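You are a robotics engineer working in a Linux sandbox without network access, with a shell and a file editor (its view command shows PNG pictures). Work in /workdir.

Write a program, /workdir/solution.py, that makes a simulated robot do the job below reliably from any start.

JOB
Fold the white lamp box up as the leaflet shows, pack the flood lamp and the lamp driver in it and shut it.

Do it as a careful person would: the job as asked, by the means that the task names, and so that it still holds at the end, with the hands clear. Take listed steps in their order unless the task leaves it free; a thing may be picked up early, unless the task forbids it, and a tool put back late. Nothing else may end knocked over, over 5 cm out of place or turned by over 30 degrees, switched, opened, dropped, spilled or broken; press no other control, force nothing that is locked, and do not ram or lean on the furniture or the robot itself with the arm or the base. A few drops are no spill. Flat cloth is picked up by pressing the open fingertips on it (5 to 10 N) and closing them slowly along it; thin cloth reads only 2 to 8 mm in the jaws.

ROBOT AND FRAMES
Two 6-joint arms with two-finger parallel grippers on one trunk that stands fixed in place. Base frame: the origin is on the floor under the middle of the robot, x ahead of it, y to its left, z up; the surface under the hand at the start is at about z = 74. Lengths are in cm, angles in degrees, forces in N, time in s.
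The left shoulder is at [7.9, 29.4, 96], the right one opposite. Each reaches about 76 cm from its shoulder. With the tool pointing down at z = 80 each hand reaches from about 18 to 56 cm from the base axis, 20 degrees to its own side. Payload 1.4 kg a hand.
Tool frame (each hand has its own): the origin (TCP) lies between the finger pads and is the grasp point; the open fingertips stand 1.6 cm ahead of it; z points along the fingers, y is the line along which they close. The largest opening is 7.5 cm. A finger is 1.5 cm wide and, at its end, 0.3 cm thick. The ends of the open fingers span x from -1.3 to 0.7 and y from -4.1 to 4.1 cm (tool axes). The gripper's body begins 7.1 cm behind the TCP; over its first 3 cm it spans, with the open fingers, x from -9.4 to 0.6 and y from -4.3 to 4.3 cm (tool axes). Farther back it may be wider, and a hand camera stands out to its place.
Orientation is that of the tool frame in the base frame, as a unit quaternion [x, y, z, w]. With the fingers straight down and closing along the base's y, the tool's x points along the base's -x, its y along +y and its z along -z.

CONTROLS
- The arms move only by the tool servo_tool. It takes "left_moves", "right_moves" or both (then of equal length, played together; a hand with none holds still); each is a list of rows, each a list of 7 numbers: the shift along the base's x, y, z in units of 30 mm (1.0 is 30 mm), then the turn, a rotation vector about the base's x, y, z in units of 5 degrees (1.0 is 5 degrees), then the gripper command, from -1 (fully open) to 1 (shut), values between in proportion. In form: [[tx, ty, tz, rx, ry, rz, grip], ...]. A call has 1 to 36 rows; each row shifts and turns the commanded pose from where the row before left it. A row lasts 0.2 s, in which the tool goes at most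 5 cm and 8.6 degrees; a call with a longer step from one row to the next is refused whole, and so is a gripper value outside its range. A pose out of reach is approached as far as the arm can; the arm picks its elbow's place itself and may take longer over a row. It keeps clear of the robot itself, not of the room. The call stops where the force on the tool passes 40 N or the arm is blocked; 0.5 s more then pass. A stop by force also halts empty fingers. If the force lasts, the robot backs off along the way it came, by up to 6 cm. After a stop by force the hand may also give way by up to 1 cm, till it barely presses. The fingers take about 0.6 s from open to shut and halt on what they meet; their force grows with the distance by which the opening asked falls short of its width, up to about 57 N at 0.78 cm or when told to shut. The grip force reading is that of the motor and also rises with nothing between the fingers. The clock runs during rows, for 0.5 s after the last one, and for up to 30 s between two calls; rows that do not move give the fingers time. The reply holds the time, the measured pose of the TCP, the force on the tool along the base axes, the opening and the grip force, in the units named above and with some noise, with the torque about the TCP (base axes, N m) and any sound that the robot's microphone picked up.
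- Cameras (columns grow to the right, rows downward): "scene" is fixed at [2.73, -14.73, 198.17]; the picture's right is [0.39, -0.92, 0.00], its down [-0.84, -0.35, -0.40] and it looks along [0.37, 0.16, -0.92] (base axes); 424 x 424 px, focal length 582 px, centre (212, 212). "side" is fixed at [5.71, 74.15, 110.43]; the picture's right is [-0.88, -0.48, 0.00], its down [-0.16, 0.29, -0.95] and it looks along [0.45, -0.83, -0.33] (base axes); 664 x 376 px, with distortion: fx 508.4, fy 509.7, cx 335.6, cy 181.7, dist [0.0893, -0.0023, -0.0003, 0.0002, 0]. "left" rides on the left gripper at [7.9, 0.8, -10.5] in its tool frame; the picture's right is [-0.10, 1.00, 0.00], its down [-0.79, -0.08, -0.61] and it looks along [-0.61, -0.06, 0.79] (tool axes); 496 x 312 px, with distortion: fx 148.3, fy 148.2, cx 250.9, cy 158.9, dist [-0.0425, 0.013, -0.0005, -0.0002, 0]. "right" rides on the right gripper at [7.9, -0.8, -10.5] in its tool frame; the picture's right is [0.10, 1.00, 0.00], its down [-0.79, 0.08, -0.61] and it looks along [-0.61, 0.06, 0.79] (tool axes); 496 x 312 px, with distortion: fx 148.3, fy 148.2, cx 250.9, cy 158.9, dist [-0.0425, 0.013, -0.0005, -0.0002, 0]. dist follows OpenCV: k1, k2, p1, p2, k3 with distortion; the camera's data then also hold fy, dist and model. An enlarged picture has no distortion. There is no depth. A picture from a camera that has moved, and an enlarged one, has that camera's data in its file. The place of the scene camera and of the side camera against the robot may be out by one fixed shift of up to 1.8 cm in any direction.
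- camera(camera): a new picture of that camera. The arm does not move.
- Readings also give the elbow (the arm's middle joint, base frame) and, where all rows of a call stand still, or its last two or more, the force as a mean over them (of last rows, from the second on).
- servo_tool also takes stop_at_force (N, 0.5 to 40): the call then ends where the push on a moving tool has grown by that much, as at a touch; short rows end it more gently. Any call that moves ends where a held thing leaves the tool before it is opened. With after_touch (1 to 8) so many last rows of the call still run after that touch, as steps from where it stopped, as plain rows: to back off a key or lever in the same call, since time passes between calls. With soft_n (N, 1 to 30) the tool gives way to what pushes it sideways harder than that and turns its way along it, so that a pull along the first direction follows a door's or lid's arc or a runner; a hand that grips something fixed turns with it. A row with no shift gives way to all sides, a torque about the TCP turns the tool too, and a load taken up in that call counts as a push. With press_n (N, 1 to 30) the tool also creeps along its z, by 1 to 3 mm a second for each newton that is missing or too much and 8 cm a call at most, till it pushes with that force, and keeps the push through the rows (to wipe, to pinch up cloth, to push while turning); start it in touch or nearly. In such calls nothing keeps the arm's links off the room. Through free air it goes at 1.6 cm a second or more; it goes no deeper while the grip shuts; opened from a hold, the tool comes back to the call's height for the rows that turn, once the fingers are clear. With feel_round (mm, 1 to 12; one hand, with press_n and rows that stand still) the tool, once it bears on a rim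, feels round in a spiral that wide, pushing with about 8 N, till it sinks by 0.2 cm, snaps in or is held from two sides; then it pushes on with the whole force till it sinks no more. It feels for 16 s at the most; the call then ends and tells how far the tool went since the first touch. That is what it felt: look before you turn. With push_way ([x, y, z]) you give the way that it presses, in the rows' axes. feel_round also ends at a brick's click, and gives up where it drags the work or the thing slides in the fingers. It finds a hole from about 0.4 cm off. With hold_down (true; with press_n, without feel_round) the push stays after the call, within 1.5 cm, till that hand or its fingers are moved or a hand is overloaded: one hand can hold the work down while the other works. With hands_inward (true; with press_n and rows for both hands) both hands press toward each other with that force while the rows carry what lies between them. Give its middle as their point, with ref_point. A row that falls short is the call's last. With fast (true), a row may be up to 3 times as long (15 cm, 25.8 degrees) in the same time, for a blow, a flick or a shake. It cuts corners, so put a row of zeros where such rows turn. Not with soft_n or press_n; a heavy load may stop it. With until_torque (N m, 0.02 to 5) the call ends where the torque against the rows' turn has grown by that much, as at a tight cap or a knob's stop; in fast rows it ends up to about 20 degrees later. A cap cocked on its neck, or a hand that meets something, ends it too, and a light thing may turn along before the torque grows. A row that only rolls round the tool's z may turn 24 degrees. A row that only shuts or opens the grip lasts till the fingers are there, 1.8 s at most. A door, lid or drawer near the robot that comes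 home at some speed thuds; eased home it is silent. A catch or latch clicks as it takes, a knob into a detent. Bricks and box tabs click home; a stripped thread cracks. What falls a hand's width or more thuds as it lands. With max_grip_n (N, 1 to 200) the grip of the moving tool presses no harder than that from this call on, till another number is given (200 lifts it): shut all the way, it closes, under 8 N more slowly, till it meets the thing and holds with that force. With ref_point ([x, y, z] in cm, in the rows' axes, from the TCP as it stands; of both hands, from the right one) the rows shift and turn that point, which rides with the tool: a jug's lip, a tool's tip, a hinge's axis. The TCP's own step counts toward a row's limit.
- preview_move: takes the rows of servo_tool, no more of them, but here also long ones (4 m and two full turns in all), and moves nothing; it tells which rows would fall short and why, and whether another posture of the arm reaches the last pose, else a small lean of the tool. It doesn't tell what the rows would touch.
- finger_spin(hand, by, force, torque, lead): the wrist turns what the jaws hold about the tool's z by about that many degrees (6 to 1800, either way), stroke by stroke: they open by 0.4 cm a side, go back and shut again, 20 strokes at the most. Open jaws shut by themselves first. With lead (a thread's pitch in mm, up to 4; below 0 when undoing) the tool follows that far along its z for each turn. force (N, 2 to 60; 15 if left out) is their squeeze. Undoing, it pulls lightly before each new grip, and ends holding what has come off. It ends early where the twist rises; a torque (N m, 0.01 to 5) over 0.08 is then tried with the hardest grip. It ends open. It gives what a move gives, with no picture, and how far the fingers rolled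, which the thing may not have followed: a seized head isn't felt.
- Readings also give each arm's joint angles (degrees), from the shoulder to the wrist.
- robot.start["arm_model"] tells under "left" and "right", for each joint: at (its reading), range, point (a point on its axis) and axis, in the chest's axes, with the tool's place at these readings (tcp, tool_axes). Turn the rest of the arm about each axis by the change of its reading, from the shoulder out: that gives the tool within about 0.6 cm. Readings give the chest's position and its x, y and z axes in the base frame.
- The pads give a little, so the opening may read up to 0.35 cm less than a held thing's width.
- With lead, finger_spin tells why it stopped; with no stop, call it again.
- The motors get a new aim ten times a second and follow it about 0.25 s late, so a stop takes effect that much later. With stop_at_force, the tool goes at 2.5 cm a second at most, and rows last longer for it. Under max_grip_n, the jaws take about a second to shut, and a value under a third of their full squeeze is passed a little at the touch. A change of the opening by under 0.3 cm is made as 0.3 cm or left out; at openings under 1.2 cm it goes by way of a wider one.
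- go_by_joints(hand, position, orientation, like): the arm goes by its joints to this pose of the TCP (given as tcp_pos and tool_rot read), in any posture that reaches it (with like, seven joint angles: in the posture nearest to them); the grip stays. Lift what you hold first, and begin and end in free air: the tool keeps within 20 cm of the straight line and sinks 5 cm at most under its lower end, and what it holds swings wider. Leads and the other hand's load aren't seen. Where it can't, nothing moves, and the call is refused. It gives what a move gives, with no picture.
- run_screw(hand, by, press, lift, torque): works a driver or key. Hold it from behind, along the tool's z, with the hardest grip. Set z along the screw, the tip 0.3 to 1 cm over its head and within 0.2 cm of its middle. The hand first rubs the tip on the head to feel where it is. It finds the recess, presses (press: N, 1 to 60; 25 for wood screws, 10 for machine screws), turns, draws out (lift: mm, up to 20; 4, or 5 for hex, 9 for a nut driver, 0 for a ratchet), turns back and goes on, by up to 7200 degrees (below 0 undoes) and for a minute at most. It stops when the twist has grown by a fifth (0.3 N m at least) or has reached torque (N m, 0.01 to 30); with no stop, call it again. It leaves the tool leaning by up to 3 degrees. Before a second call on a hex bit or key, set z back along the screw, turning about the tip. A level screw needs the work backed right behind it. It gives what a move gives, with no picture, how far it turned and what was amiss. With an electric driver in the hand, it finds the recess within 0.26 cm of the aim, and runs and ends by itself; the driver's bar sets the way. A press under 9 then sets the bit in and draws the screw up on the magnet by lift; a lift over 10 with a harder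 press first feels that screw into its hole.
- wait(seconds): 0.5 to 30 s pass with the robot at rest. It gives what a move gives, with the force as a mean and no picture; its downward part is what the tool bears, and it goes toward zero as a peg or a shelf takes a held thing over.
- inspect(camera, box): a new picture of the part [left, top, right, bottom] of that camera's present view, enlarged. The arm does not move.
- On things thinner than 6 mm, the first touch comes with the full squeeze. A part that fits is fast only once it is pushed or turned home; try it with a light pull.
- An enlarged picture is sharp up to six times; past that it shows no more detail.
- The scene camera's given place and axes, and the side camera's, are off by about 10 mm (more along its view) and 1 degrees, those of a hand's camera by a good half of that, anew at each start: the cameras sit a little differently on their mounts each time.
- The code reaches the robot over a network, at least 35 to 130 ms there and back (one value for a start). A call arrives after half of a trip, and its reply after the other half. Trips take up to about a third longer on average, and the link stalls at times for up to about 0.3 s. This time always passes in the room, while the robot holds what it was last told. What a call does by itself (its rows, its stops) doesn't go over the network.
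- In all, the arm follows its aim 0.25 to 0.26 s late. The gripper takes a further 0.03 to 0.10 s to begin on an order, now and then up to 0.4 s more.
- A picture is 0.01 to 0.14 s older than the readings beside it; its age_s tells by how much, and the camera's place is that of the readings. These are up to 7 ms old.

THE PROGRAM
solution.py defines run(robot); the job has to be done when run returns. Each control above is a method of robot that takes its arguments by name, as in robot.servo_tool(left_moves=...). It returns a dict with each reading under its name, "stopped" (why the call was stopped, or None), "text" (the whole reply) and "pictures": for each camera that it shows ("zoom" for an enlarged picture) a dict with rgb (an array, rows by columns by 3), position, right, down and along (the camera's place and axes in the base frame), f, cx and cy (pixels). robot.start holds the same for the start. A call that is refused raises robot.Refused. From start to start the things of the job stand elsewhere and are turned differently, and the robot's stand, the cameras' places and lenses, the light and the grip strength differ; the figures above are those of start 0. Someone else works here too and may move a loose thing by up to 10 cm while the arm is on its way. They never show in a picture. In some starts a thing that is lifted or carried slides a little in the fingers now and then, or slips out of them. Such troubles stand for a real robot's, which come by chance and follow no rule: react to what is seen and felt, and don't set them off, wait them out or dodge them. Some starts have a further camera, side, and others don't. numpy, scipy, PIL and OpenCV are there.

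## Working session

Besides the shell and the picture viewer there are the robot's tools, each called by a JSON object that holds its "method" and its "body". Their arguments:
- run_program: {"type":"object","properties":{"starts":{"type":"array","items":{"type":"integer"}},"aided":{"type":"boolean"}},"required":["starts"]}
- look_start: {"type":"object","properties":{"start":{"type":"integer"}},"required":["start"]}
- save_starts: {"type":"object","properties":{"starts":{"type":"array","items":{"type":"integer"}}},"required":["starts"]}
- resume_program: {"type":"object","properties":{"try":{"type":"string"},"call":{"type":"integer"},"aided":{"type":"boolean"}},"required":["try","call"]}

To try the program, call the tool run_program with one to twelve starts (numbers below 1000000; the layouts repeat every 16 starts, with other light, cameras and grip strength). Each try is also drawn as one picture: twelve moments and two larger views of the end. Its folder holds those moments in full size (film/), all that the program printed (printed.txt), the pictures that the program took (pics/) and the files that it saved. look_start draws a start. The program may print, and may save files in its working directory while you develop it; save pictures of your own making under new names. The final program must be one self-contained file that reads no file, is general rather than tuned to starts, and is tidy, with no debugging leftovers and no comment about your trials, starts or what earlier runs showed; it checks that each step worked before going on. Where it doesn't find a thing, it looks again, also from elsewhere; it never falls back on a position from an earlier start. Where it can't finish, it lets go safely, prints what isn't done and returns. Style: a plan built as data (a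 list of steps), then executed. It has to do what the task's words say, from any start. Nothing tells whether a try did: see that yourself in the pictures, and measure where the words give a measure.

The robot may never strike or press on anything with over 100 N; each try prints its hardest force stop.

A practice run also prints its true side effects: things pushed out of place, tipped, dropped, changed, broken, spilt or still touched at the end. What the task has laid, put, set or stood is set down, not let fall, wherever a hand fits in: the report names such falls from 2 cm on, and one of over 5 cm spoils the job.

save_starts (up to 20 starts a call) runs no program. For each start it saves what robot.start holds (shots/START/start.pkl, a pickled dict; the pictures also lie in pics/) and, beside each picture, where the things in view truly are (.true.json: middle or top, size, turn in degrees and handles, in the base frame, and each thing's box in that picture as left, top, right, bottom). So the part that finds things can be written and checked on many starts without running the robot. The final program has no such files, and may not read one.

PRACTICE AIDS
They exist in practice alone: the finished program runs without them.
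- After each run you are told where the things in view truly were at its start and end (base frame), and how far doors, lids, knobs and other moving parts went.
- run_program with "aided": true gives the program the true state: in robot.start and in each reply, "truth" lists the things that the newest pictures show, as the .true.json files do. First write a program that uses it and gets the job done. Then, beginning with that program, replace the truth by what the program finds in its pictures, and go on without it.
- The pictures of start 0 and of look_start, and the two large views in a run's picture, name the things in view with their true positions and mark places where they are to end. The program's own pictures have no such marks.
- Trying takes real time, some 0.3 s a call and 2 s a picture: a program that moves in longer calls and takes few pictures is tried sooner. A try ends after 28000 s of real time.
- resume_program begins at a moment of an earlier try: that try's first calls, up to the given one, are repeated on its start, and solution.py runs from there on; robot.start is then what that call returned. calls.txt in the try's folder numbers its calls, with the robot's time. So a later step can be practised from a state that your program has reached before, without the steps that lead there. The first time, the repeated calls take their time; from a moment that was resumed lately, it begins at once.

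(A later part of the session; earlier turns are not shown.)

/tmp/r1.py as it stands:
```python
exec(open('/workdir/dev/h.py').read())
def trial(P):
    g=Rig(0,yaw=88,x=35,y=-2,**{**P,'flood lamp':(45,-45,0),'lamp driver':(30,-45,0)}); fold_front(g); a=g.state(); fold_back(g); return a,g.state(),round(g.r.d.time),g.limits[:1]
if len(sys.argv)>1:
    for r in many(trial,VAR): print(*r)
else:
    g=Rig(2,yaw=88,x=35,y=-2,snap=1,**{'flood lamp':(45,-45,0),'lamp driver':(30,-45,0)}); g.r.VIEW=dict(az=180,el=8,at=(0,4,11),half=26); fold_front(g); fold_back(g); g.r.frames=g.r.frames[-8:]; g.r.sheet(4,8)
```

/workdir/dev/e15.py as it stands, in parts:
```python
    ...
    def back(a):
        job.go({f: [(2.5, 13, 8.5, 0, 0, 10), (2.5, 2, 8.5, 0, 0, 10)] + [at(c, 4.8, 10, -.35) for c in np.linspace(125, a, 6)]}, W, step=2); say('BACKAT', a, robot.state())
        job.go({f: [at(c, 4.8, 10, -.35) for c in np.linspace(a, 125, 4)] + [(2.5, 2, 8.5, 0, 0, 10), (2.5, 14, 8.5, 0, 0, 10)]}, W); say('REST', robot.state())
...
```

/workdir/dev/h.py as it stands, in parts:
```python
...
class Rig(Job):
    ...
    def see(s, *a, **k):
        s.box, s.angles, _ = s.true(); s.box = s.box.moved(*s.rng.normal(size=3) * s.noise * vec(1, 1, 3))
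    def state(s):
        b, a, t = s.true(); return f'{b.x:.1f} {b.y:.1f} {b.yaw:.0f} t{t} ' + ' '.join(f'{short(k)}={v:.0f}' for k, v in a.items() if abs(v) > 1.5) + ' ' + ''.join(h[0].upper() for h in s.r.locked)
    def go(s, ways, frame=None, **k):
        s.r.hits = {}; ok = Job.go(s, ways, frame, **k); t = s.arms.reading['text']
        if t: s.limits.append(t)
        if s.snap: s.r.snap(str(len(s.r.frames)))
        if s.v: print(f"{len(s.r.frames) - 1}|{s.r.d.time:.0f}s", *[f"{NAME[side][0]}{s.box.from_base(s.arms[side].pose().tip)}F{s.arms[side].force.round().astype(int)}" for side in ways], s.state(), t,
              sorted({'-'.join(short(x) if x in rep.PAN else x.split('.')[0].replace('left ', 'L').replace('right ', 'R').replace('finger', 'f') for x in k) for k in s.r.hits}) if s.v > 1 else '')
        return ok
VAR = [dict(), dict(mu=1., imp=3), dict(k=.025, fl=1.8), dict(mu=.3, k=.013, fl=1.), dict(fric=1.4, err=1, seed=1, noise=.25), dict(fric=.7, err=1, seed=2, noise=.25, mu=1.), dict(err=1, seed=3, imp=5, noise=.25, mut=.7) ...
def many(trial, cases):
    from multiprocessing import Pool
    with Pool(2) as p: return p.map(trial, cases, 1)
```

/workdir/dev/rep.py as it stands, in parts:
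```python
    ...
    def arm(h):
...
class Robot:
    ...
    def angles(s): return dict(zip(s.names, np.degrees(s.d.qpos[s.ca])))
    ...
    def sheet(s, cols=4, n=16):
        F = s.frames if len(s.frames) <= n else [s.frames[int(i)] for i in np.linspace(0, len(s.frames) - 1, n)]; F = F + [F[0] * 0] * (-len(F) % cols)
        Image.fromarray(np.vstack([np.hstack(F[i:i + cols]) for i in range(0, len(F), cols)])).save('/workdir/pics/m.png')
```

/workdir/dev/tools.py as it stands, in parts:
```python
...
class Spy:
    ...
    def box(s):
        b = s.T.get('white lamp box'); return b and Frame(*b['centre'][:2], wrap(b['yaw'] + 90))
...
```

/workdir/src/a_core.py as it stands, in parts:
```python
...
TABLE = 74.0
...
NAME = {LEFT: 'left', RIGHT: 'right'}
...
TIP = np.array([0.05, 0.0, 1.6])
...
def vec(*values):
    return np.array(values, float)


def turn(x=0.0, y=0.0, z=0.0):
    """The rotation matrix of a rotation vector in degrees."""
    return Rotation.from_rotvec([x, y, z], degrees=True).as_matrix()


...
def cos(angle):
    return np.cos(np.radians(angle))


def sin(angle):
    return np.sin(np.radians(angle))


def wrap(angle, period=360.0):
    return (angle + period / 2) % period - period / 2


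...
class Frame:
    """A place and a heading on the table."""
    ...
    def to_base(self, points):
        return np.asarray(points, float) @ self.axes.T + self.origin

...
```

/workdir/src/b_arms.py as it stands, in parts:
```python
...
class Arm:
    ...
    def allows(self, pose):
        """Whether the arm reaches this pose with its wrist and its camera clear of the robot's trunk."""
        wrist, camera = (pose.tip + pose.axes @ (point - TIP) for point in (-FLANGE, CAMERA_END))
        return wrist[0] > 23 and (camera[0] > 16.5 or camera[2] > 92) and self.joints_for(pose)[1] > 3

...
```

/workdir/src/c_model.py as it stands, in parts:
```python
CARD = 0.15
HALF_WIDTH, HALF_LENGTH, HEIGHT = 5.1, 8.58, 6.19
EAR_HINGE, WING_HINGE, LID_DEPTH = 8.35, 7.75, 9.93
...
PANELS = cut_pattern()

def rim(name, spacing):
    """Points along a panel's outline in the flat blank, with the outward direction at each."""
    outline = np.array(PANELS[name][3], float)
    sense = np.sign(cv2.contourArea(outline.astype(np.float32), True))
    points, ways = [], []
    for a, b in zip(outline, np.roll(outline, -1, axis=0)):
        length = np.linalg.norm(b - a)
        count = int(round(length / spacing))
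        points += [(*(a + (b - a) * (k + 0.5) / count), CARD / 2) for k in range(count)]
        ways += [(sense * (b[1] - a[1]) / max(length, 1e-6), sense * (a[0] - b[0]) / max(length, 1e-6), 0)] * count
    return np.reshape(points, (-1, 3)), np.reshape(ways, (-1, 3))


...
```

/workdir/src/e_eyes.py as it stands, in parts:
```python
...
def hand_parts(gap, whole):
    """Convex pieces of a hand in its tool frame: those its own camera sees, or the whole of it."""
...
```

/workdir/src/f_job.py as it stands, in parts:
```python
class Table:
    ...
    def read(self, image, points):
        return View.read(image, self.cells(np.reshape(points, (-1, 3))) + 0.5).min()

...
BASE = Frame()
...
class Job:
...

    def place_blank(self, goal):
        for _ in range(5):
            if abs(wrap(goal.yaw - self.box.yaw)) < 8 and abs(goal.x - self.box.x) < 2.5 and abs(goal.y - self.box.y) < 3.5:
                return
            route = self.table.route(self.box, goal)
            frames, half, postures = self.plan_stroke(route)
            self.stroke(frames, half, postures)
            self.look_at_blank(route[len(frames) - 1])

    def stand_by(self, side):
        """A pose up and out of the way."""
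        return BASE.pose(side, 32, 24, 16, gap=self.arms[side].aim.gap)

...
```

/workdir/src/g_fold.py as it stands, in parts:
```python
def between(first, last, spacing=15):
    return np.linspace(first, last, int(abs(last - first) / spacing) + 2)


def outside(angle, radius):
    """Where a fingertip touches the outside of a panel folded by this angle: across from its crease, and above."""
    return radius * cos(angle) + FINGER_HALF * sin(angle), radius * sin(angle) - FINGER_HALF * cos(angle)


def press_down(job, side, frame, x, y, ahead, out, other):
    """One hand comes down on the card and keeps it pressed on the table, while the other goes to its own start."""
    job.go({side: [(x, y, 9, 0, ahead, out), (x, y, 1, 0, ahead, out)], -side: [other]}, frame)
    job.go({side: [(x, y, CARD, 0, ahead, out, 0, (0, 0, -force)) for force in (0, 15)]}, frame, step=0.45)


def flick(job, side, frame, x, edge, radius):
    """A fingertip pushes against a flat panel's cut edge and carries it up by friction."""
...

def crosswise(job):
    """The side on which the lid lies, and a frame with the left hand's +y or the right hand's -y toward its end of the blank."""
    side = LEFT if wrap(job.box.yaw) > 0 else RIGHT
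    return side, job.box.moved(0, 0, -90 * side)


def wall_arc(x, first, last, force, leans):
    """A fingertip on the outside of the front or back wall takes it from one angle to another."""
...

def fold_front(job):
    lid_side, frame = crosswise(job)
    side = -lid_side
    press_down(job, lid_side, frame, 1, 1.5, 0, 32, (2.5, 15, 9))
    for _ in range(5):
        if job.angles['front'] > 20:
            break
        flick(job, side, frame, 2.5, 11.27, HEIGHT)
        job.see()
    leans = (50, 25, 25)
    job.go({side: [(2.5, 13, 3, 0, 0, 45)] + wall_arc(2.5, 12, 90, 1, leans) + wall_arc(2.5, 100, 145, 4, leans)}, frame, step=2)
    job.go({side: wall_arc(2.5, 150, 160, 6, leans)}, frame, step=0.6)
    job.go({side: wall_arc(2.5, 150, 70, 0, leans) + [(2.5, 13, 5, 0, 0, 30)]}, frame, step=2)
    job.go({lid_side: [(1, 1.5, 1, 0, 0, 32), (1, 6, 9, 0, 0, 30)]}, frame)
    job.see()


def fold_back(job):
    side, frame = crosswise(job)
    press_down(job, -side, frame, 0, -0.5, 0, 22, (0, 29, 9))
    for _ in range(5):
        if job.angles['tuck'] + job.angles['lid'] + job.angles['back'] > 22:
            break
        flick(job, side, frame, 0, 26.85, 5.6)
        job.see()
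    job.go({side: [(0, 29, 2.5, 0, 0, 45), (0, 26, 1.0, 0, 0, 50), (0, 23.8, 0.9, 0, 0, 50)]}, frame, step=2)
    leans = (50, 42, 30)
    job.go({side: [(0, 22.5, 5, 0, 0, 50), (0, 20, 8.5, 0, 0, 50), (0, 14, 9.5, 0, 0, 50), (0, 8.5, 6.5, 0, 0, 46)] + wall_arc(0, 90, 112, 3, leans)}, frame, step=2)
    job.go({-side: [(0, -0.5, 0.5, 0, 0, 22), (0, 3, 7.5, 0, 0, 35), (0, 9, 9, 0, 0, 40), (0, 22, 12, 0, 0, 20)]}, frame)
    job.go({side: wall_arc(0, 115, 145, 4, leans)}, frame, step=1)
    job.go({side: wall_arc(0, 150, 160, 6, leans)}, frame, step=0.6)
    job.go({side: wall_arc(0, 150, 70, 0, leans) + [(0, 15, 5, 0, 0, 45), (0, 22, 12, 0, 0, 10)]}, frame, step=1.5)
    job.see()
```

```bash
cd /workdir; python - <<'E'
s=open('src/g_fold.py').read()
a=s.index("    job.go({side: [(0, 29, 2.5, 0, 0, 45)"); b=s.index("    job.go({-side: [(0, -0.5, 0.5")
s=s[:a]+'''    hoist(job, side, frame, 0, 0, HALF_WIDTH, 26.85, 106)
    leans = (55, 42, 30)
    job.go({side: [(0, 27, 12, 0, 0, 40), (0, 22, 5, 0, 0, 55), (0, 13, 3, 0, 0, 55)]}, frame)
    job.go({side: wall_arc(0, 40, 90, 1, leans) + wall_arc(0, 100, 112, 3, leans)}, frame, step=1.5)
'''+s[b:]
s=s.replace('''def crosswise(job):''','''def hoist(job, side, frame, x, ahead, crease, edge, angle):
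    """Pinches the raised end of a row of panels, swings the row up about its first crease, drawn taut, and lets it back."""
    def pose(at, pull, gap=0.0, beyond=0.0):
        radius = edge - crease - 1.8 + beyond
        return (x, crease + radius * cos(at), radius * sin(at), 0, ahead * min(at / 50, 1), np.interp(at, (10, 100), (45, 0)), gap,
                (0, pull * cos(at), pull * sin(at)))
    job.go({side: [(x, edge + 0.6, 5.1, 0, 0, 45, 4), (x, edge - 2.2, 2.3, 0, 0, 45, 4)]}, frame, step=2)
    job.go({side: [(x, edge - 2.2, 2.3, 0, 0, 45, gap) for gap in (3, 2, 1, 0, 0, 0)]}, frame)
    job.go({side: [pose(at, 4) for at in between(20, angle, 10)] + [pose(angle, 4)] + [pose(at, 1) for at in between(angle, 55, 20)]}, frame, step=2.5)
    job.go({side: [pose(55, 0, 3)] * 3 + [pose(55, 0, 3, 4)]}, frame)


def crosswise(job):''')
open('src/g_fold.py','w').write(s)
E
python /tmp/r1.py | cut -c1-200 | tail -n 12;  python /tmp/r1.py all | cut -c1-200
```

```text
14|33s l[22.4 -0.   5.1]F[0 0 0] 35.0 -2.0 88 t0 front=77 tuck=25   ['Lf-1-table', 'Lf-1-tf', 'box-Rf-1']
15|35s l[29.2 -0.1  5. ]F[0 0 0] 35.0 -2.0 88 t0 front=77 tuck=24   ['box-Rf-1']
16|36s l[24.8  0.1  2.3]F[0 0 0] 35.0 -2.0 88 t0 front=77 tuck=23   ['box-Rf-1']
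17|38s l[24.2  0.3  2.8]F[-3 -1  1] 35.0 -2.0 89 t0 front=77 tuck=42   ['Lf-1-tf', 'Lf1-tf', 'box-Rf-1']
18|44s l[17.1 -0.1 16.8]F[2 0 1] 35.2 -1.8 88 t0 front=77 back=27 lid=37 tuck=4  LIMIT left [44. 50. 42. 90. 91. 43.] wrist [ 39.  -2. 111.] ['Lf-1-tf', 'Lf1-tf', 'box-Rf-1']
19|46s l[18.9 -0.1 19.6]F[0 0 0] 35.2 -1.8 88 t0 front=77 back=40 lid=18 tuck=-8   ['Lf1-tf', 'box-Rf-1']
20|48s l[13.3 -0.1  3.1]F[0 0 0] 35.2 -1.8 88 t0 front=77 back=40 lid=17 tuck=-10   ['box-Rf-1']
21|51s l[4.5 0.6 3.7]F[0 4 4] 35.2 -1.9 88 t0 front=77 back=105 lid=9 tuck=-12   ['Lbody-rlw', 'arm-tf', 'box-Rf-1', 'bw-Lf-1']
22|53s r[-21.7  -0.1  12. ]F[0 0 0] 35.2 -2.1 88 t0 front=77 back=101 lid=14 tuck=-12   ['arm-tf', 'box-Rf-1', 'bw-Lf-1']
23|55s l[2.  0.3 2. ]F[0 1 0] 35.0 -7.5 81 t0 front=75 back=64 lid=25 tuck=-13   ['Lbody-lid', 'bw-Lf-1']
24|56s l[1.5 0.5 0.8]F[0 1 0] 35.0 -7.6 81 t0 front=76 back=67 lid=26 tuck=-13   ['Lbody-lid']
25|61s l[22.  -0.1 12. ]F[0 0 0] 35.0 -7.6 81 t0 front=76 back=48 lid=18 tuck=-13   ['Lbody-lid']
35.0 -1.9 88 t0 front=80  35.0 -7.6 81 t0 front=76 back=48 lid=18 tuck=-13  61 ['LIMIT left [44. 50. 42. 90. 91. 43.] wrist [ 39.  -2. 111.]']
35.0 -1.5 88 t0   35.0 -2.1 88 t0   131 ['LIMIT left [44. 48. 45. 89. 91. 42.] wrist [ 39.  -2. 111.]']
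35.0 -1.9 88 t0 front=77  35.0 -5.9 87 t0 front=75 back=45 lid=18 tuck=-10  70 ['LIMIT left [44. 50. 42. 90. 91. 43.] wrist [ 39.  -2. 111.]']
35.0 -1.9 88 t0 front=81 lfe=-3 rfe=-3  35.3 -2.8 88 t0 front=76 back=78 lid=20 tuck=-15  61 ['LIMIT left [44. 50. 42. 90. 91. 43.] wrist [ 39.  -2. 111.]']
35.0 -1.9 88 t0 front=78  35.0 -8.0 86 t0 front=75 back=49 lid=20 tuck=-15  61 ['LIMIT left [45. 49. 44. 89. 91. 43.] wrist [ 39.  -3. 111.]']
35.0 -1.9 88 t0 front=80  35.2 -3.7 88 t0 front=77 back=77 lid=17 tuck=-13  70 ['LIMIT left [44. 49. 43. 90. 91. 42.] wrist [ 39.  -2. 111.]']
35.0 -1.6 89 t0 front=77  35.0 -2.1 89 t0 front=74  114 ['LIMIT left [44. 48. 45. 89. 91. 43.] wrist [ 39.  -2. 111.]']
35.0 -1.9 88 t0 front=79  35.6 -2.7 89 t0 front=75 back=76 lid=19 tuck=-14  70 ['LIMIT left [44. 50. 42. 90. 91. 43.] wrist [ 39.  -2. 111.]']
```

```bash
cd /workdir; python - <<'E'
s=open('src/g_fold.py').read()
a=s.index("def fold_front(job):")
s=s[:a]+'''def lift_back(job):
    side, frame = crosswise(job)
    press_down(job, -side, frame, 0, -1.5, 0, 32, (0, 29, 9))
    for _ in range(5):
        if job.angles['tuck'] + job.angles['lid'] + job.angles['back'] > 15:
            break
        flick(job, side, frame, 0, 26.85, 5.6)
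        job.see()
    hoist(job, side, frame, 0, -20, HALF_WIDTH, 26.85, 106)
    job.go({-side: [(0, -1.5, 1, 0, 0, 32), (0, 8, 9, 0, 0, 25)]}, frame)
    job.see()


def fold_front_and_back(job):
    lid_side, frame = crosswise(job)
    side = -lid_side
    job.go({lid_side: [(0, 12, 23, 0, -20, 30), (0, 3, 19, 0, -15, 20)], side: [(2.5, 15, 9)]}, frame)
    press_down(job, lid_side, frame, 0.5, 1.5, 0, 20, (2.5, 15, 9))
    for _ in range(5):
        if job.angles['front'] > 20:
            break
        flick(job, side, frame, 2.5, 11.27, HEIGHT)
        job.see()
    leans = (50, 35, 45)
    job.go({side: [(0, 13, 3, 0, 0, 45)] + wall_arc(0, 12, 90, 1, leans) + wall_arc(0, 100, 145, 4, leans)}, frame, step=2)
    across, z = outside(152, 4.2)
    job.go({side: [(0, HALF_WIDTH + across, z, 0, 0, out, 0, (0, 0, -force)) for out, force in ((45, 8), (58, 14))]}, frame, step=0.6)
    job.go({lid_side: [(0.5, 1.5, 1, 0, 0, 20), (0, 3, 12, 0, -10, 20), (0, 8, 22, 0, -20, 35), (0, 22, 23, 0, -15, 45), (0, 27, 14, 0, 0, 45), (0, 23, 5, 0, 0, 55), (0, 13, 3, 0, 0, 55)]}, frame)
    leans = (55, 42, 30)
    job.go({lid_side: wall_arc(0, 40, 90, 1, leans) + wall_arc(0, 100, 138, 4, leans)}, frame, step=1.5)
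    job.go({side: [(0, HALF_WIDTH + across, z, 0, 0, 58)] + wall_arc(0, 140, 70, 0, (65, 65, 62)) + [(0, 14, 4, 0, 0, 60), (0, 22, 10, 0, 0, 30)]}, frame, step=2)
    job.go({lid_side: wall_arc(0, 145, 160, 6, leans)}, frame, step=0.6)
    job.go({lid_side: wall_arc(0, 150, 70, 0, leans) + [(0, 15, 5, 0, 0, 45), (0, 22, 12, 0, 0, 10)]}, frame, step=1.5)
    job.see()
'''
s=s.replace("[pose(at, 4) for at in between(20, angle, 10)] + [pose(angle, 4)] + [pose(at, 1) for at in between(angle, 55, 20)]","[pose(at, 5) for at in between(20, angle, 10)] + [pose(angle, 5)] + [pose(at, 3) for at in between(angle, 55, 20)]")
open('src/g_fold.py','w').write(s)
E
sed -i 's/fold_front(g)/lift_back(g)/g; s/fold_back(g)/fold_front_and_back(g)/g; s/g.r.frames=g.r.frames\[-8:\]; g.r.sheet(4,8)/g.r.frames=[g.r.frames[i] for i in (7,8,9,19,20,21,22,23)]; g.r.sheet(4,8)/' /tmp/r1.py;  python /tmp/r1.py | cut -c1-200 | tail -n 21;  python /tmp/r1.py all | cut -c1-200
```

```text
4|11s l[22.4 -0.1  5.1]F[0 0 0] 35.0 -2.0 88 t0 tuck=24   ['Lf-1-table', 'Lf-1-tf', 'box-Rf-1']
5|13s l[29.2 -0.1  5. ]F[0 0 0] 35.0 -2.0 88 t0 tuck=23   ['box-Rf-1']
6|14s l[24.7  0.1  2.3]F[0 0 0] 35.0 -2.0 88 t0 tuck=23   ['box-Rf-1']
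7|16s l[24.1  0.3  2.8]F[ 2 18  0] 35.0 -2.1 89 t0 tuck=42   ['Lf-1-tf', 'Lf1-tf', 'box-Rf-1']
8|22s l[17.7 -0.3 16.7]F[-3  2  3] 34.9 -1.8 88 t0 back=33 lid=25 tuck=12   ['Lf-1-tf', 'Lf1-tf', 'box-Rf-1']
9|24s l[18.8 -0.1 19.6]F[0 0 0] 34.9 -1.8 88 t0 back=44 lid=9 tuck=-3   ['Lf1-tf', 'box-Rf-1']
10|26s r[-7.9 -0.1  9. ]F[0 0 0] 34.9 -1.8 88 t0 back=44 lid=9 tuck=-4   ['box-Rf-1']
11|27s l[ 2.9 -0.1 19.1]F[0 0 0] r[-14.9  -2.6   9.1]F[0 0 0] 34.9 -1.8 88 t0 back=43 lid=8 tuck=-5   []
12|29s l[ 1.6 -0.3  0.9]F[0 0 0] r[-14.9  -2.6   9.1]F[0 0 0] 34.9 -1.8 88 t0 back=43 lid=8 tuck=-5   []
13|31s l[ 1.6 -0.3  0.2]F[ 0  0 16] 34.9 -1.7 88 t0 back=42 lid=7 tuck=-6   ['box-Lf1']
14|32s r[-12.6  -2.3   1. ]F[0 0 0] 34.9 -1.7 88 t0 back=42 lid=7 tuck=-6   ['box-Lf1']
15|35s r[-11.5  -2.4   0. ]F[ -1 -12   6] 34.9 -1.7 88 t0 back=41 lid=6 tuck=-7   ['Rf1-table', 'box-Lf1', 'fw-Rf1']
16|38s r[-6.1 -2.8  5.9]F[0 0 0] 34.9 -1.6 88 t0 front=27 back=41 lid=6 tuck=-7   ['Rf1-table', 'box-Lf1', 'fw-Rf1']
17|39s r[-13.6  -2.5   5. ]F[0 0 0] 34.9 -1.6 88 t0 front=27 back=41 lid=6 tuck=-7   ['box-Lf1']
18|43s r[-2.4  0.4  2.6]F[ 0 -5  4] 34.9 -1.6 88 t0 front=138 back=41 lid=5 tuck=-7   ['box-Lf1', 'fw-Rf-1', 'fw-Rf1']
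19|45s r[-2.1  0.4  1.7]F[ 0 -2 12] 34.9 -1.6 88 t0 front=154 back=40 lid=5 tuck=-7 lfe=-2 rfe=-2   ['box-Lf1', 'fw-Rf-1', 'fw-Rf1']
20|50s l[13.   0.2  2.7]F[0 0 0] 34.9 -1.5 88 t0 front=153 back=40 lid=5 tuck=-8 lfe=-5 rfe=-5   ['box-Lf1', 'fw-Rf-1']
21|52s l[2.8 0.5 2.6]F[1 3 4] 34.9 -1.5 88 t0 front=153 back=135 lid=10 tuck=-8 lfe=-5 rfe=-5   ['Lbody-lid', 'Lbody-rlw', 'Lbody-tf', 'bw-Lf-1', 'fw-Rf-1']
22|56s r[-22.1  -0.   10. ]F[0 0 0] 34.9 -1.5 88 t0 front=81 back=135 lid=10 tuck=-7 lfe=-4 rfe=-4   ['bw-Lf-1', 'fw-Rf-1', 'fw-Rf1']
23|57s l[2.1 0.4 1.8]F[0 6 8] 34.9 -1.5 88 t0 front=79 back=151 tuck=-7 lfe=-4 rfe=-4   ['bw-Lf-1', 'bw-Lf1']
24|62s l[21.7 -0.2 12. ]F[0 0 0] 35.1 -2.3 88 t0 front=78 back=78 lid=10 tuck=-7 lfe=-3 rfe=-3   ['bw-Lf-1', 'bw-Lf1']
34.9 -1.8 88 t0 back=44 lid=9 tuck=-4  35.1 -2.3 88 t0 front=78 back=78 lid=10 tuck=-7 lfe=-3 rfe=-3  62 []
35.0 -2.5 88 t0   35.0 -2.0 88 t0   134 []
34.9 -1.9 88 t0 back=42 lid=11 tuck=-4  35.0 -3.1 88 t0 front=77 back=76 lid=11 tuck=-6 lfe=-2 rfe=-2  71 []
34.8 -1.8 87 t0 back=43 lid=9 tuck=-5  35.0 -2.2 87 t0 front=79 back=78 lid=11 tuck=-9 lfe=-5 lbe=-3 rfe=-5 rbe=-3  62 []
34.8 -1.8 88 t0 back=43 lid=11 tuck=-6  35.0 -2.1 88 t0 front=78 back=78 lid=11 tuck=-9 lfe=-3 rfe=-3  62 []
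34.8 -1.8 87 t0 back=45 lid=7 tuck=-4  35.0 -2.4 88 t0 front=80 back=78 lid=8 tuck=-8 lfe=-4 rfe=-4  71 []
35.0 -2.5 88 t0 tuck=14  35.0 -2.0 88 t0 tuck=13  124 []
34.9 -1.8 88 t0 back=42 lid=12 tuck=-6  35.0 -2.1 88 t0 front=78 back=78 lid=13 tuck=-10 lfe=-3 rfe=-3  71 []
```

View /workdir/pics/m.png

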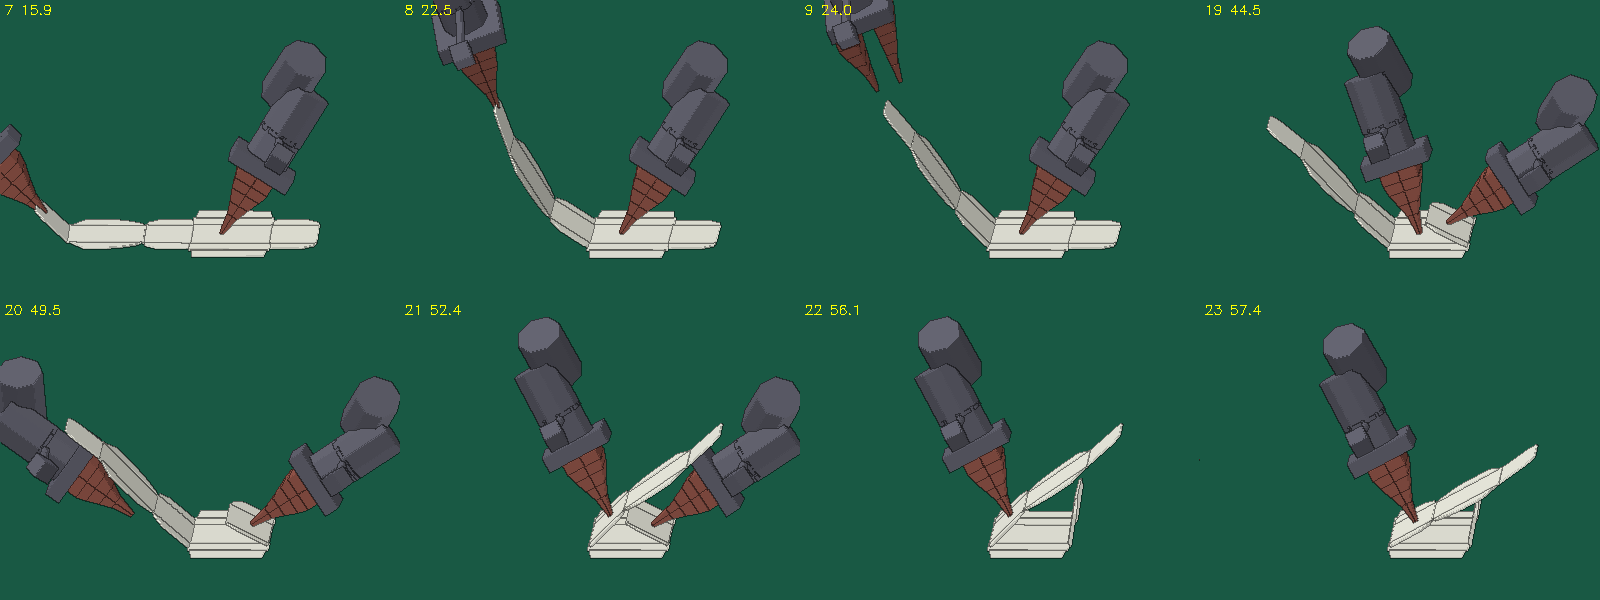

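```bash
cd /workdir; python - <<'E'
s=open('src/c_model.py').read()
s=s.replace('''def rim(name, spacing):''','''def folded(angles):
    """For each panel, the turn and the shift that take it from the flat blank to its place in the box frame."""
    places = {'floor': (np.eye(3), np.zeros(3))}
    for name, (parent, point, way, _) in list(PANELS.items())[1:]:
        point, fold = vec(*point, CARD / 2), turn(way[1] * angles[name], -way[0] * angles[name])
        axes, shift = places[parent]
        places[name] = axes @ fold, axes @ (point - fold @ point) + shift
    return places


def on_panel(angles, name, point):
    """Where a point given in the flat blank has got to."""
    axes, shift = folded(angles)[name]
    return np.asarray(point, float) @ axes.T + shift


def rim(name, spacing):''')
open('src/c_model.py','w').write(s)
E
cat > dev/clr.py <<'E'
exec(open('/workdir/dev/h.py').read())
from scipy.spatial import ConvexHull
from scipy.optimize import differential_evolution
def samples(n, sp=.6):
    o = np.float32(PANELS[n][3]); lo, hi = o.min(0), o.max(0)
    G = [(x, y, .075) for x in np.arange(lo[0], hi[0], sp) for y in np.arange(lo[1], hi[1], sp) if cv2.pointPolygonTest(o, (float(x), float(y)), False) >= 0]
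    return np.vstack([np.reshape(G, (-1, 3)), rim(n, .4)[0]])
S = {n: samples(n) for n in PANELS}
FLAT = {n: 0. for n in PANELS}
def cloud(a, names=None):
    F = folded({**FLAT, **a}); return np.vstack([S[n] @ F[n][0].T + F[n][1] for n in names or PANELS])
_H = {}
def hulls(gap):
    if gap not in _H: P = hand_parts(gap, True); _H[gap] = ([ConvexHull(p).equations for p in P], np.vstack(P))
    return _H[gap]
def clear(pose, pts, skip=0):
    """least distance of base-frame points from the hand; the bound is eased within skip cm of the tip"""
    L = (pts - pose.tip) @ pose.axes + TIP; E, V = hulls(pose.gap); d = np.min([(L @ e[:, :3].T + e[:, 3]).max(1) for e in E], 0)
    if skip: r = np.linalg.norm(L - TIP, axis=1); d = (d[r > 1.8] * np.maximum(1, skip / r[r > 1.8]))
    return d.min()
def low(pose): V = hulls(pose.gap)[1]; V = V[V[:, 2] < -2]; return ((V - TIP) @ pose.axes.T + pose.tip)[:, 2].min() - TABLE
def handpts(pose): V = hulls(pose.gap)[1]; return (V - TIP) @ pose.axes.T + pose.tip
E
cat > /tmp/o1.py <<'E'
exec(open('/workdir/dev/clr.py').read())
g=Rig(0); B=Frame(37,0,0); arm=g.arms[1]
def case(c):
    which,h,r=c; sx=1 if which=='back' else -1; n=f'left {which} ear'; A0={'front':81,'back':81,'lid':9}
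    if which=='front': A0['left back ear']=88
    hold=B.pose(-1,-1,3,.2,0,-25,25); H=handpts(hold); out=[]
    for e in (0,40,80,115,150):
        a={**FLAT,**A0,n:e}; tip=on_panel(a,n,(sx*(5.1+h),8.35+r,-.35)); C=B.to_base(cloud(a))
        def f(o):
            p=B.pose(1,*tip,*o)
            if not arm.allows(p): return 5
            return -min(clear(p,C,6),low(p)-1,clear(p,H)-1.5,clear(hold,handpts(p))-1.5,1.6)+.002*np.abs(o).sum()
        R=differential_evolution(f,[(-150,80),(-55,30),(-10,70)],popsize=10,maxiter=14,seed=1,polish=False); out.append(f'{e}:{R.x.round().astype(int)}{-R.fun:.1f}')
    return c,*out
for r in many(case,[('back',2.5,3.6),('back',4,3.4),('front',2.5,3.6),('front',4,3.4)]): print(*r)
E
time python /tmp/o1.py
```

```text
('back', 2.5, 3.6) 0:[ 57 -46  28]1.3 40:[ 5 -9 57]1.4 80:[ 22 -49  19]1.4 115:[ 15 -49   8]1.4 150:[-93 -29  35]1.0
('back', 4, 3.4) 0:[ 5 22 17]1.5 40:[ 28 -54   0]1.4 80:[ -2 -54   1]1.5 115:[ 18 -52   0]1.5 150:[-95 -35  34]1.3
('front', 2.5, 3.6) 0:[ 48 -37  37]1.4 40:[15  0 45]1.5 80:[  3 -32  26]1.5 115:[-37 -27  41]1.1 150:[69  9 27]1.2
('front', 4, 3.4) 0:[  0 -20  12]1.5 40:[  0 -23   6]1.5 80:[ -3 -26  18]1.5 115:[74  4 10]1.4 150:[-73   1  28]1.4
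real	0m18.526s
user	0m35.330s
sys	0m0.087s
```

```bash
cd /workdir; cat > /tmp/o2.py <<'E'
exec(open('/workdir/dev/clr.py').read())
g=Rig(0); B=Frame(37,0,0); arm=g.arms[1]
def case(c):
    which,h,r,hp,seed=c; sx=1 if which=='back' else -1; n=f'left {which} ear'; A0={'front':81,'back':81,'lid':9}
    if which=='front': A0['left back ear']=88
    hold=B.pose(-1,*hp); H=handpts(hold); W=[]
    for e in (0,40,80,115,150):
        a={**FLAT,**A0,n:e}; tip=on_panel(a,n,(sx*(5.1+h),8.35+r,-.35)); C=B.to_base(cloud(a)); W.append((e,tip,C[np.linalg.norm(C-B.to_base(tip),axis=1)<19]))
    def each(v):
        R=[]
        for e,tip,C in W:
            p=B.pose(1,*tip,*(v[:3]+v[3:]*e/150))
            R.append(min(clear(p,C,6),low(p)-1,clear(p,H)-1.5,clear(hold,handpts(p))-1.5,1.6) if arm.allows(p) else -3)
        return np.array(R)
    def f(v): R=each(v); return -R.min()-.2*R.mean()+.003*np.abs(v[3:]).sum()
    R=differential_evolution(f,[(-130,75),(-55,30),(-10,70),(-70,70),(-50,50),(-40,40)],popsize=6,maxiter=25,seed=seed,polish=False)
    return c,R.x[:3].round(),(R.x[:3]+R.x[3:]).round(),each(R.x)
hp=(-1,3,.2,0,-25,25)
for r in many(case,[(w,h,3.5,hp,s) for w in ('back','front') for h in (2.8,4) for s in (1,2)]): print(r[0][:2],*r[1:])
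E
time python /tmp/o2.py
```

```text
('back', 2.8) [ 38. -49.  39.] [ 20. -52.  14.] [0.8 0.9 1.6 0.7 0.8]
('back', 2.8) [-122.  -32.   56.] [-126.  -17.   51.] [0.4 0.5 0.7 0.4 0.4]
('back', 4) [ 20. -40.  41.] [ 19. -54.  14.] [1.6 1.6 1.6 1.6 1.4]
('back', 4) [ 35. -53.  40.] [ 20. -54.  14.] [1.5 1.6 1.6 1.4 1.4]
('front', 2.8) [ 66. -33.  31.] [61.  3. 30.] [1.3 1.6 1.6 1.6 1.1]
('front', 2.8) [ 13. -16.  57.] [ 20. -21.  61.] [0.9 1.4 1.5 1.1 0.7]
('front', 4) [-90.   5.  47.] [-89.   2.  43.] [1.6 1.6 1.6 1.6 1.6]
('front', 4) [69.  9. 36.] [78. 10. 36.] [1.6 1.6 1.6 1.6 1.6]
real	1m4.876s
user	2m7.444s
sys	0m0.085s
```

```bash
cd /workdir; cat >> src/g_fold.py <<'E'


def turn_box(job):
    """The hand on the lid's side takes the front wall and turns the box till the lid is away from the robot."""
    side, frame = crosswise(job)
    start, goal = job.box, job.work_place()

    def pose(box, z, gap):
        return box.pose(side, -HALF_WIDTH - 0.2, 2.8, z, -90, 0, 22, gap)
    job.go({side: [(-4, 20, 25, 0, -25, 15), (-5, -2, 25, 0, -25, 0, 6), pose(start, 13, 6), pose(start, 8, 6)], -side: [job.stand_by(-side)]}, frame)
    job.go({side: [pose(start, 4, gap) for gap in (6, 4, 2, 1, 0, 0)]}, step=1.5)
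    route = [Frame(*(start.origin + (goal.origin - start.origin) * share)[:2], wrap(start.yaw) * (1 - share)) for share in np.linspace(0, 1, 10)]
    job.go({side: [pose(box, 4, 0) for box in route] + [pose(goal, 4, gap) for gap in (0, 2, 4, 4)] + [pose(goal, 9, 4)]}, step=2, swing=5)
    job.go({side: [(-6, 16, 13, -30, -10, 15)]}, goal)
    job.box = goal
    job.see()


EAR_POSTURES = {'back': ((20, -42, 40), (20, -52, 14)), 'front': ((66, -20, 33), (62, 5, 30))}


def hold_floor(job, side):
    press_down(job, side, job.box, -1, 3, -25, 25, (-3, 18, 10, 0, -25, 15))


def fold_ear(job, side, wall):
    """A fingertip takes an ear round its upright crease as far as it goes, and lets it spring back."""
    name, sign = f'{NAME[side]} {wall} ear', 1 if wall == 'back' else -1

    def pose(angle, force=0.0, radius=3.2, off=0.0):
        angles = {**job.angles, f'left {wall} ear': angle, wall: job.angles[wall] - np.interp(angle, (90, 150), (0, 10))}
        tip = on_panel(angles, f'left {wall} ear', (sign * (HALF_WIDTH + 3.2), EAR_HINGE + radius, -0.35 - off))
        way = np.interp(angle, (0, 90, 150), (20, 90, 120))
        first, last = np.array(EAR_POSTURES[wall])
        return (*tip, *(first + (last - first) * np.clip(angle / 150, 0, 1)), 0, (-sign * force * cos(way), -force * sin(way), 0))
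    start = min(job.angles[name], 90)
    entry = pose(start, 0, 7, 1.5)
    job.go({side: [(entry[0], max(entry[1], 16), 9, *entry[3:]), entry, pose(start, 0, 3.2, 1.2)]})
    job.go({side: [pose(angle, np.interp(angle, (0, 150), (1, 4))) for angle in between(start, 150)] + [pose(158, 5)] * 2}, step=1.2)
    job.go({side: [pose(angle) for angle in between(150, 70, 20)] + [(*pose(70)[:1], 15, 6, *pose(70)[3:])]}, step=2)
    job.see()


def fold_ears(job, side):
    hold_floor(job, -side)
    job.see()
    fold_ear(job, side, 'back')
    fold_ear(job, side, 'front')
    job.go({-side: [(-1, 3, 1, 0, -25, 25), (-4, 7, 10, 0, -25, 20)], side: [(-3, 18, 10, 0, -25, 15)]})
E
python - <<'E'
s=open('/workdir/src/f_job.py').read()
s=s.replace('''    def place_blank(self, goal):''','''    def work_place(self):
        """Where the box stands once its front and back are up."""
        return Frame(max(37, self.table.edge + 11), 0, 0)

    def place_blank(self, goal):''')
open('/workdir/src/f_job.py','w').write(s)
s=open('/workdir/dev/h.py').read()
s=s.replace("    def state(s):","    def work_place(s): return Frame(37, 0, 0)\n    def state(s):")
s+="FAR = {'flood lamp': (30, 42, 0), 'lamp driver': (30, -42, 0)}\n"
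open('/workdir/dev/h.py','w').write(s)
E
cat > /tmp/r2.py <<'E'
exec(open('/workdir/dev/h.py').read())
A={'front':81,'back':81,'lid':10}
def trial(P):
    g=Rig(0,yaw=88,x=35,y=-2,angles=A,**{**P,**FAR}); turn_box(g); a=g.state(); fold_ears(g,1); fold_ears(g,-1); return a,g.state(),round(g.r.d.time),g.limits[:1]
if len(sys.argv)>1:
    for r in many(trial,VAR): print(*r)
else:
    g=Rig(2,yaw=88,x=35,y=-2,snap=1,angles=A,**FAR); g.r.VIEW=dict(az=150,el=35,at=(0,0,8),half=24); g.go({1:[(32,22,12)],-1:[(32,22,12)]},BASE); turn_box(g); fold_ears(g,1); fold_ears(g,-1); g.r.frames=[g.r.frames[i] for i in (7,8,10,11)]; g.r.sheet(4,8)
E
python /tmp/r2.py | cut -c1-200;  python /tmp/r2.py all | cut -c1-200
```

```text
0|1s l[23.9  4.  12.1]F[0 0 0] r[-20.1   2.4  12.1]F[0 0 0] 35.0 -2.0 88 t0 front=80 back=80 lid=9   []
1|5s l[-5.1  2.9  7.9]F[0 0 0] r[-22.1   2.2  16. ]F[0 0 0] 35.0 -2.0 88 t0 front=79 back=78 lid=8   []
2|7s l[-5.   2.7  4.2]F[ 2 11  2] 35.3 -1.9 87 t1 front=90 back=75 lid=4   ['fw-Lf-1', 'fw-Lf1']
3|13s l[4.5 3.5 9. ]F[0 0 0] 37.3 -0.7 3 t0 front=80 back=75 lid=4   ['fw-Lf-1', 'fw-Lf1']
4|15s l[17.8  4.6 13. ]F[0 0 0] 37.3 -0.7 3 t0 front=79 back=75 lid=4   []
5|18s r[-1.1 -3.2  1. ]F[0 0 0] l[-3.1 18.   9.9]F[0 0 0] 37.3 -0.7 3 t0 front=78 back=75 lid=4   []
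6|20s r[-1.  -3.1  0.4]F[ 0  0 18] 37.3 -0.7 3 t0 front=78 back=75 lid=4   ['box-Rf-1']
7|22s l[ 7.9 12.8  2.2]F[0 3 0] 37.3 -0.7 3 t0 front=77 back=75 lid=4 lbe=-11   ['box-Rf-1', 'lbe-Lf-1']
8|26s l[6.2 2.6 6.5]F[0 0 0] 37.3 -0.8 3 t0 front=77 back=75 lid=3 lbe=78   ['box-Rf-1', 'lbe-Lf-1', 'lbe-Lf1']
9|28s l[ 3.3 15.   6. ]F[0 0 0] 37.3 -0.8 3 t0 front=77 back=75 lid=4 lbe=44   ['box-Rf-1', 'lbe-Lf-1', 'lbe-Lf1']
10|31s l[-7.5 11.6  2.8]F[0 0 0] 37.3 -0.8 3 t0 front=77 back=75 lid=4 lbe=46   ['box-Rf-1']
11|34s l[-5.3  5.6  3.8]F[2 4 0] 37.3 -0.8 3 t0 front=57 back=75 lid=4 lfe=153 lbe=47   ['Lf-1-lfe', 'Lf1-lfe', 'box-Rf-1']
12|37s l[-2.9 15.   6. ]F[0 0 0] 37.3 -0.8 3 t0 front=73 back=75 lid=4 lfe=89 lbe=48   ['Lf-1-lfe', 'Lf1-lfe', 'box-Rf-1']
13|40s r[-3.8 -6.8 10.1]F[0 0 0] l[-3.1 18.   9.9]F[0 0 0] 37.3 -0.8 3 t0 front=74 back=75 lid=4 lfe=87 lbe=50   ['box-Rf-1']
14|42s l[-1.1  3.1  1. ]F[0 0 0] r[ -2.9 -18.   10. ]F[0 0 0] 37.3 -0.8 3 t0 front=75 back=75 lid=4 lfe=81 lbe=50   ['Lf1-lfe', 'lfe-Lslide1']
15|44s l[-1.   3.   0.4]F[ 0  0 19] 37.3 -0.8 3 t0 front=76 back=76 lid=4 lfe=80 lbe=51   ['Lbody-lfe', 'box-Lf1', 'lfe-Lslide1']
16|46s r[  7.9 -12.7   2.4]F[ 0 -3  0] 37.3 -0.8 3 t0 front=76 back=77 lid=4 lfe=80 lbe=51 rbe=-10   ['Lbody-lfe', 'box-Lf1', 'rbe-Rf1']
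17|50s r[ 6.2 -2.8  6.4]F[0 0 0] 37.3 -0.8 3 t0 front=77 back=76 lid=3 lfe=80 lbe=52 rbe=77   ['Lbody-lfe', 'box-Lf1', 'rbe-Rf-1', 'rbe-Rf1']
18|52s r[  3.2 -15.    6. ]F[0 0 0] 37.3 -0.8 3 t0 front=77 back=76 lid=4 lfe=80 lbe=52 rbe=43   ['Lbody-lfe', 'box-Lf1', 'rbe-Rf-1', 'rbe-Rf1']
19|55s r[ -7.5 -11.5   2.9]F[0 0 0] 37.3 -0.8 3 t0 front=77 back=77 lid=4 lfe=80 lbe=53 rbe=45   ['Lbody-lfe', 'box-Lf1']
20|59s r[-4.3 -5.8  3.9]F[ 4 -6  3] 37.3 -0.7 3 t0 front=76 back=76 lid=4 lfe=83 lbe=53 rfe=156 rbe=47   ['Lbody-lfe', 'Rf-1-rfe', 'Rf1-rfe', 'box-Lf1', 'lfe-Lslide1']
21|61s r[ -3.  -15.    5.9]F[0 0 0] 37.3 -0.7 3 t0 front=76 back=76 lid=4 lfe=84 lbe=53 rfe=91 rbe=48   ['Lbody-lfe', 'Rf-1-rfe', 'Rf1-rfe', 'box-Lf1', 'lfe-Lslide1']
22|64s l[-3.8  6.8 10.1]F[0 0 0] r[ -3.1 -18.    9.9]F[0 0 0] 37.3 -0.7 2 t0 front=77 back=76 lid=4 lfe=82 lbe=54 rfe=89 rbe=49   ['Lbody-lfe', 'box-Lf1', 'lfe-Lslide1']
37.9 -0.7 2 t0 front=79 back=75 lid=4  37.9 -0.7 2 t0 front=77 back=76 lid=4 lfe=83 lbe=53 rfe=89 rbe=49  63 []
37.5 -0.7 3 t0 front=79 back=75 lid=4  37.4 -0.7 3 t0 front=77 back=76 lid=4 lfe=84 lbe=54 rfe=89 rbe=49  63 []
37.7 -0.8 2 t0 front=78 back=76 lid=5  37.8 -0.8 2 t0 front=77 back=76 lid=5 lfe=83 lbe=77 rfe=86 rbe=81  63 []
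37.4 -0.5 3 t0 front=79 back=74 lid=4  37.3 -0.5 3 t0 front=77 back=75 lid=4 lfe=83 lbe=53 rfe=90 rbe=47  63 []
38.6 -1.1 2 t0 front=79 back=75 lid=4  38.5 -1.0 3 t0 front=74 back=76 lid=5 lfe=77 lbe=53 rfe=88 rbe=54  63 []
38.2 -0.1 4 t0 front=79 back=75 lid=4  38.3 -0.0 4 t0 front=73 back=76 lid=5 lfe=87 lbe=51 rfe=88 rbe=50  63 []
38.0 -1.4 -2 t0 front=79 back=75 lid=4  38.0 -1.4 -2 t0 front=77 back=75 lid=4 lfe=84 lbe=55 rfe=87 rbe=54  63 []
36.6 0.0 3 t0 front=79 back=75 lid=5  36.6 0.0 3 t0 front=75 back=75 lid=5 lfe=80 lbe=46 rfe=89 rbe=43  63 []
```

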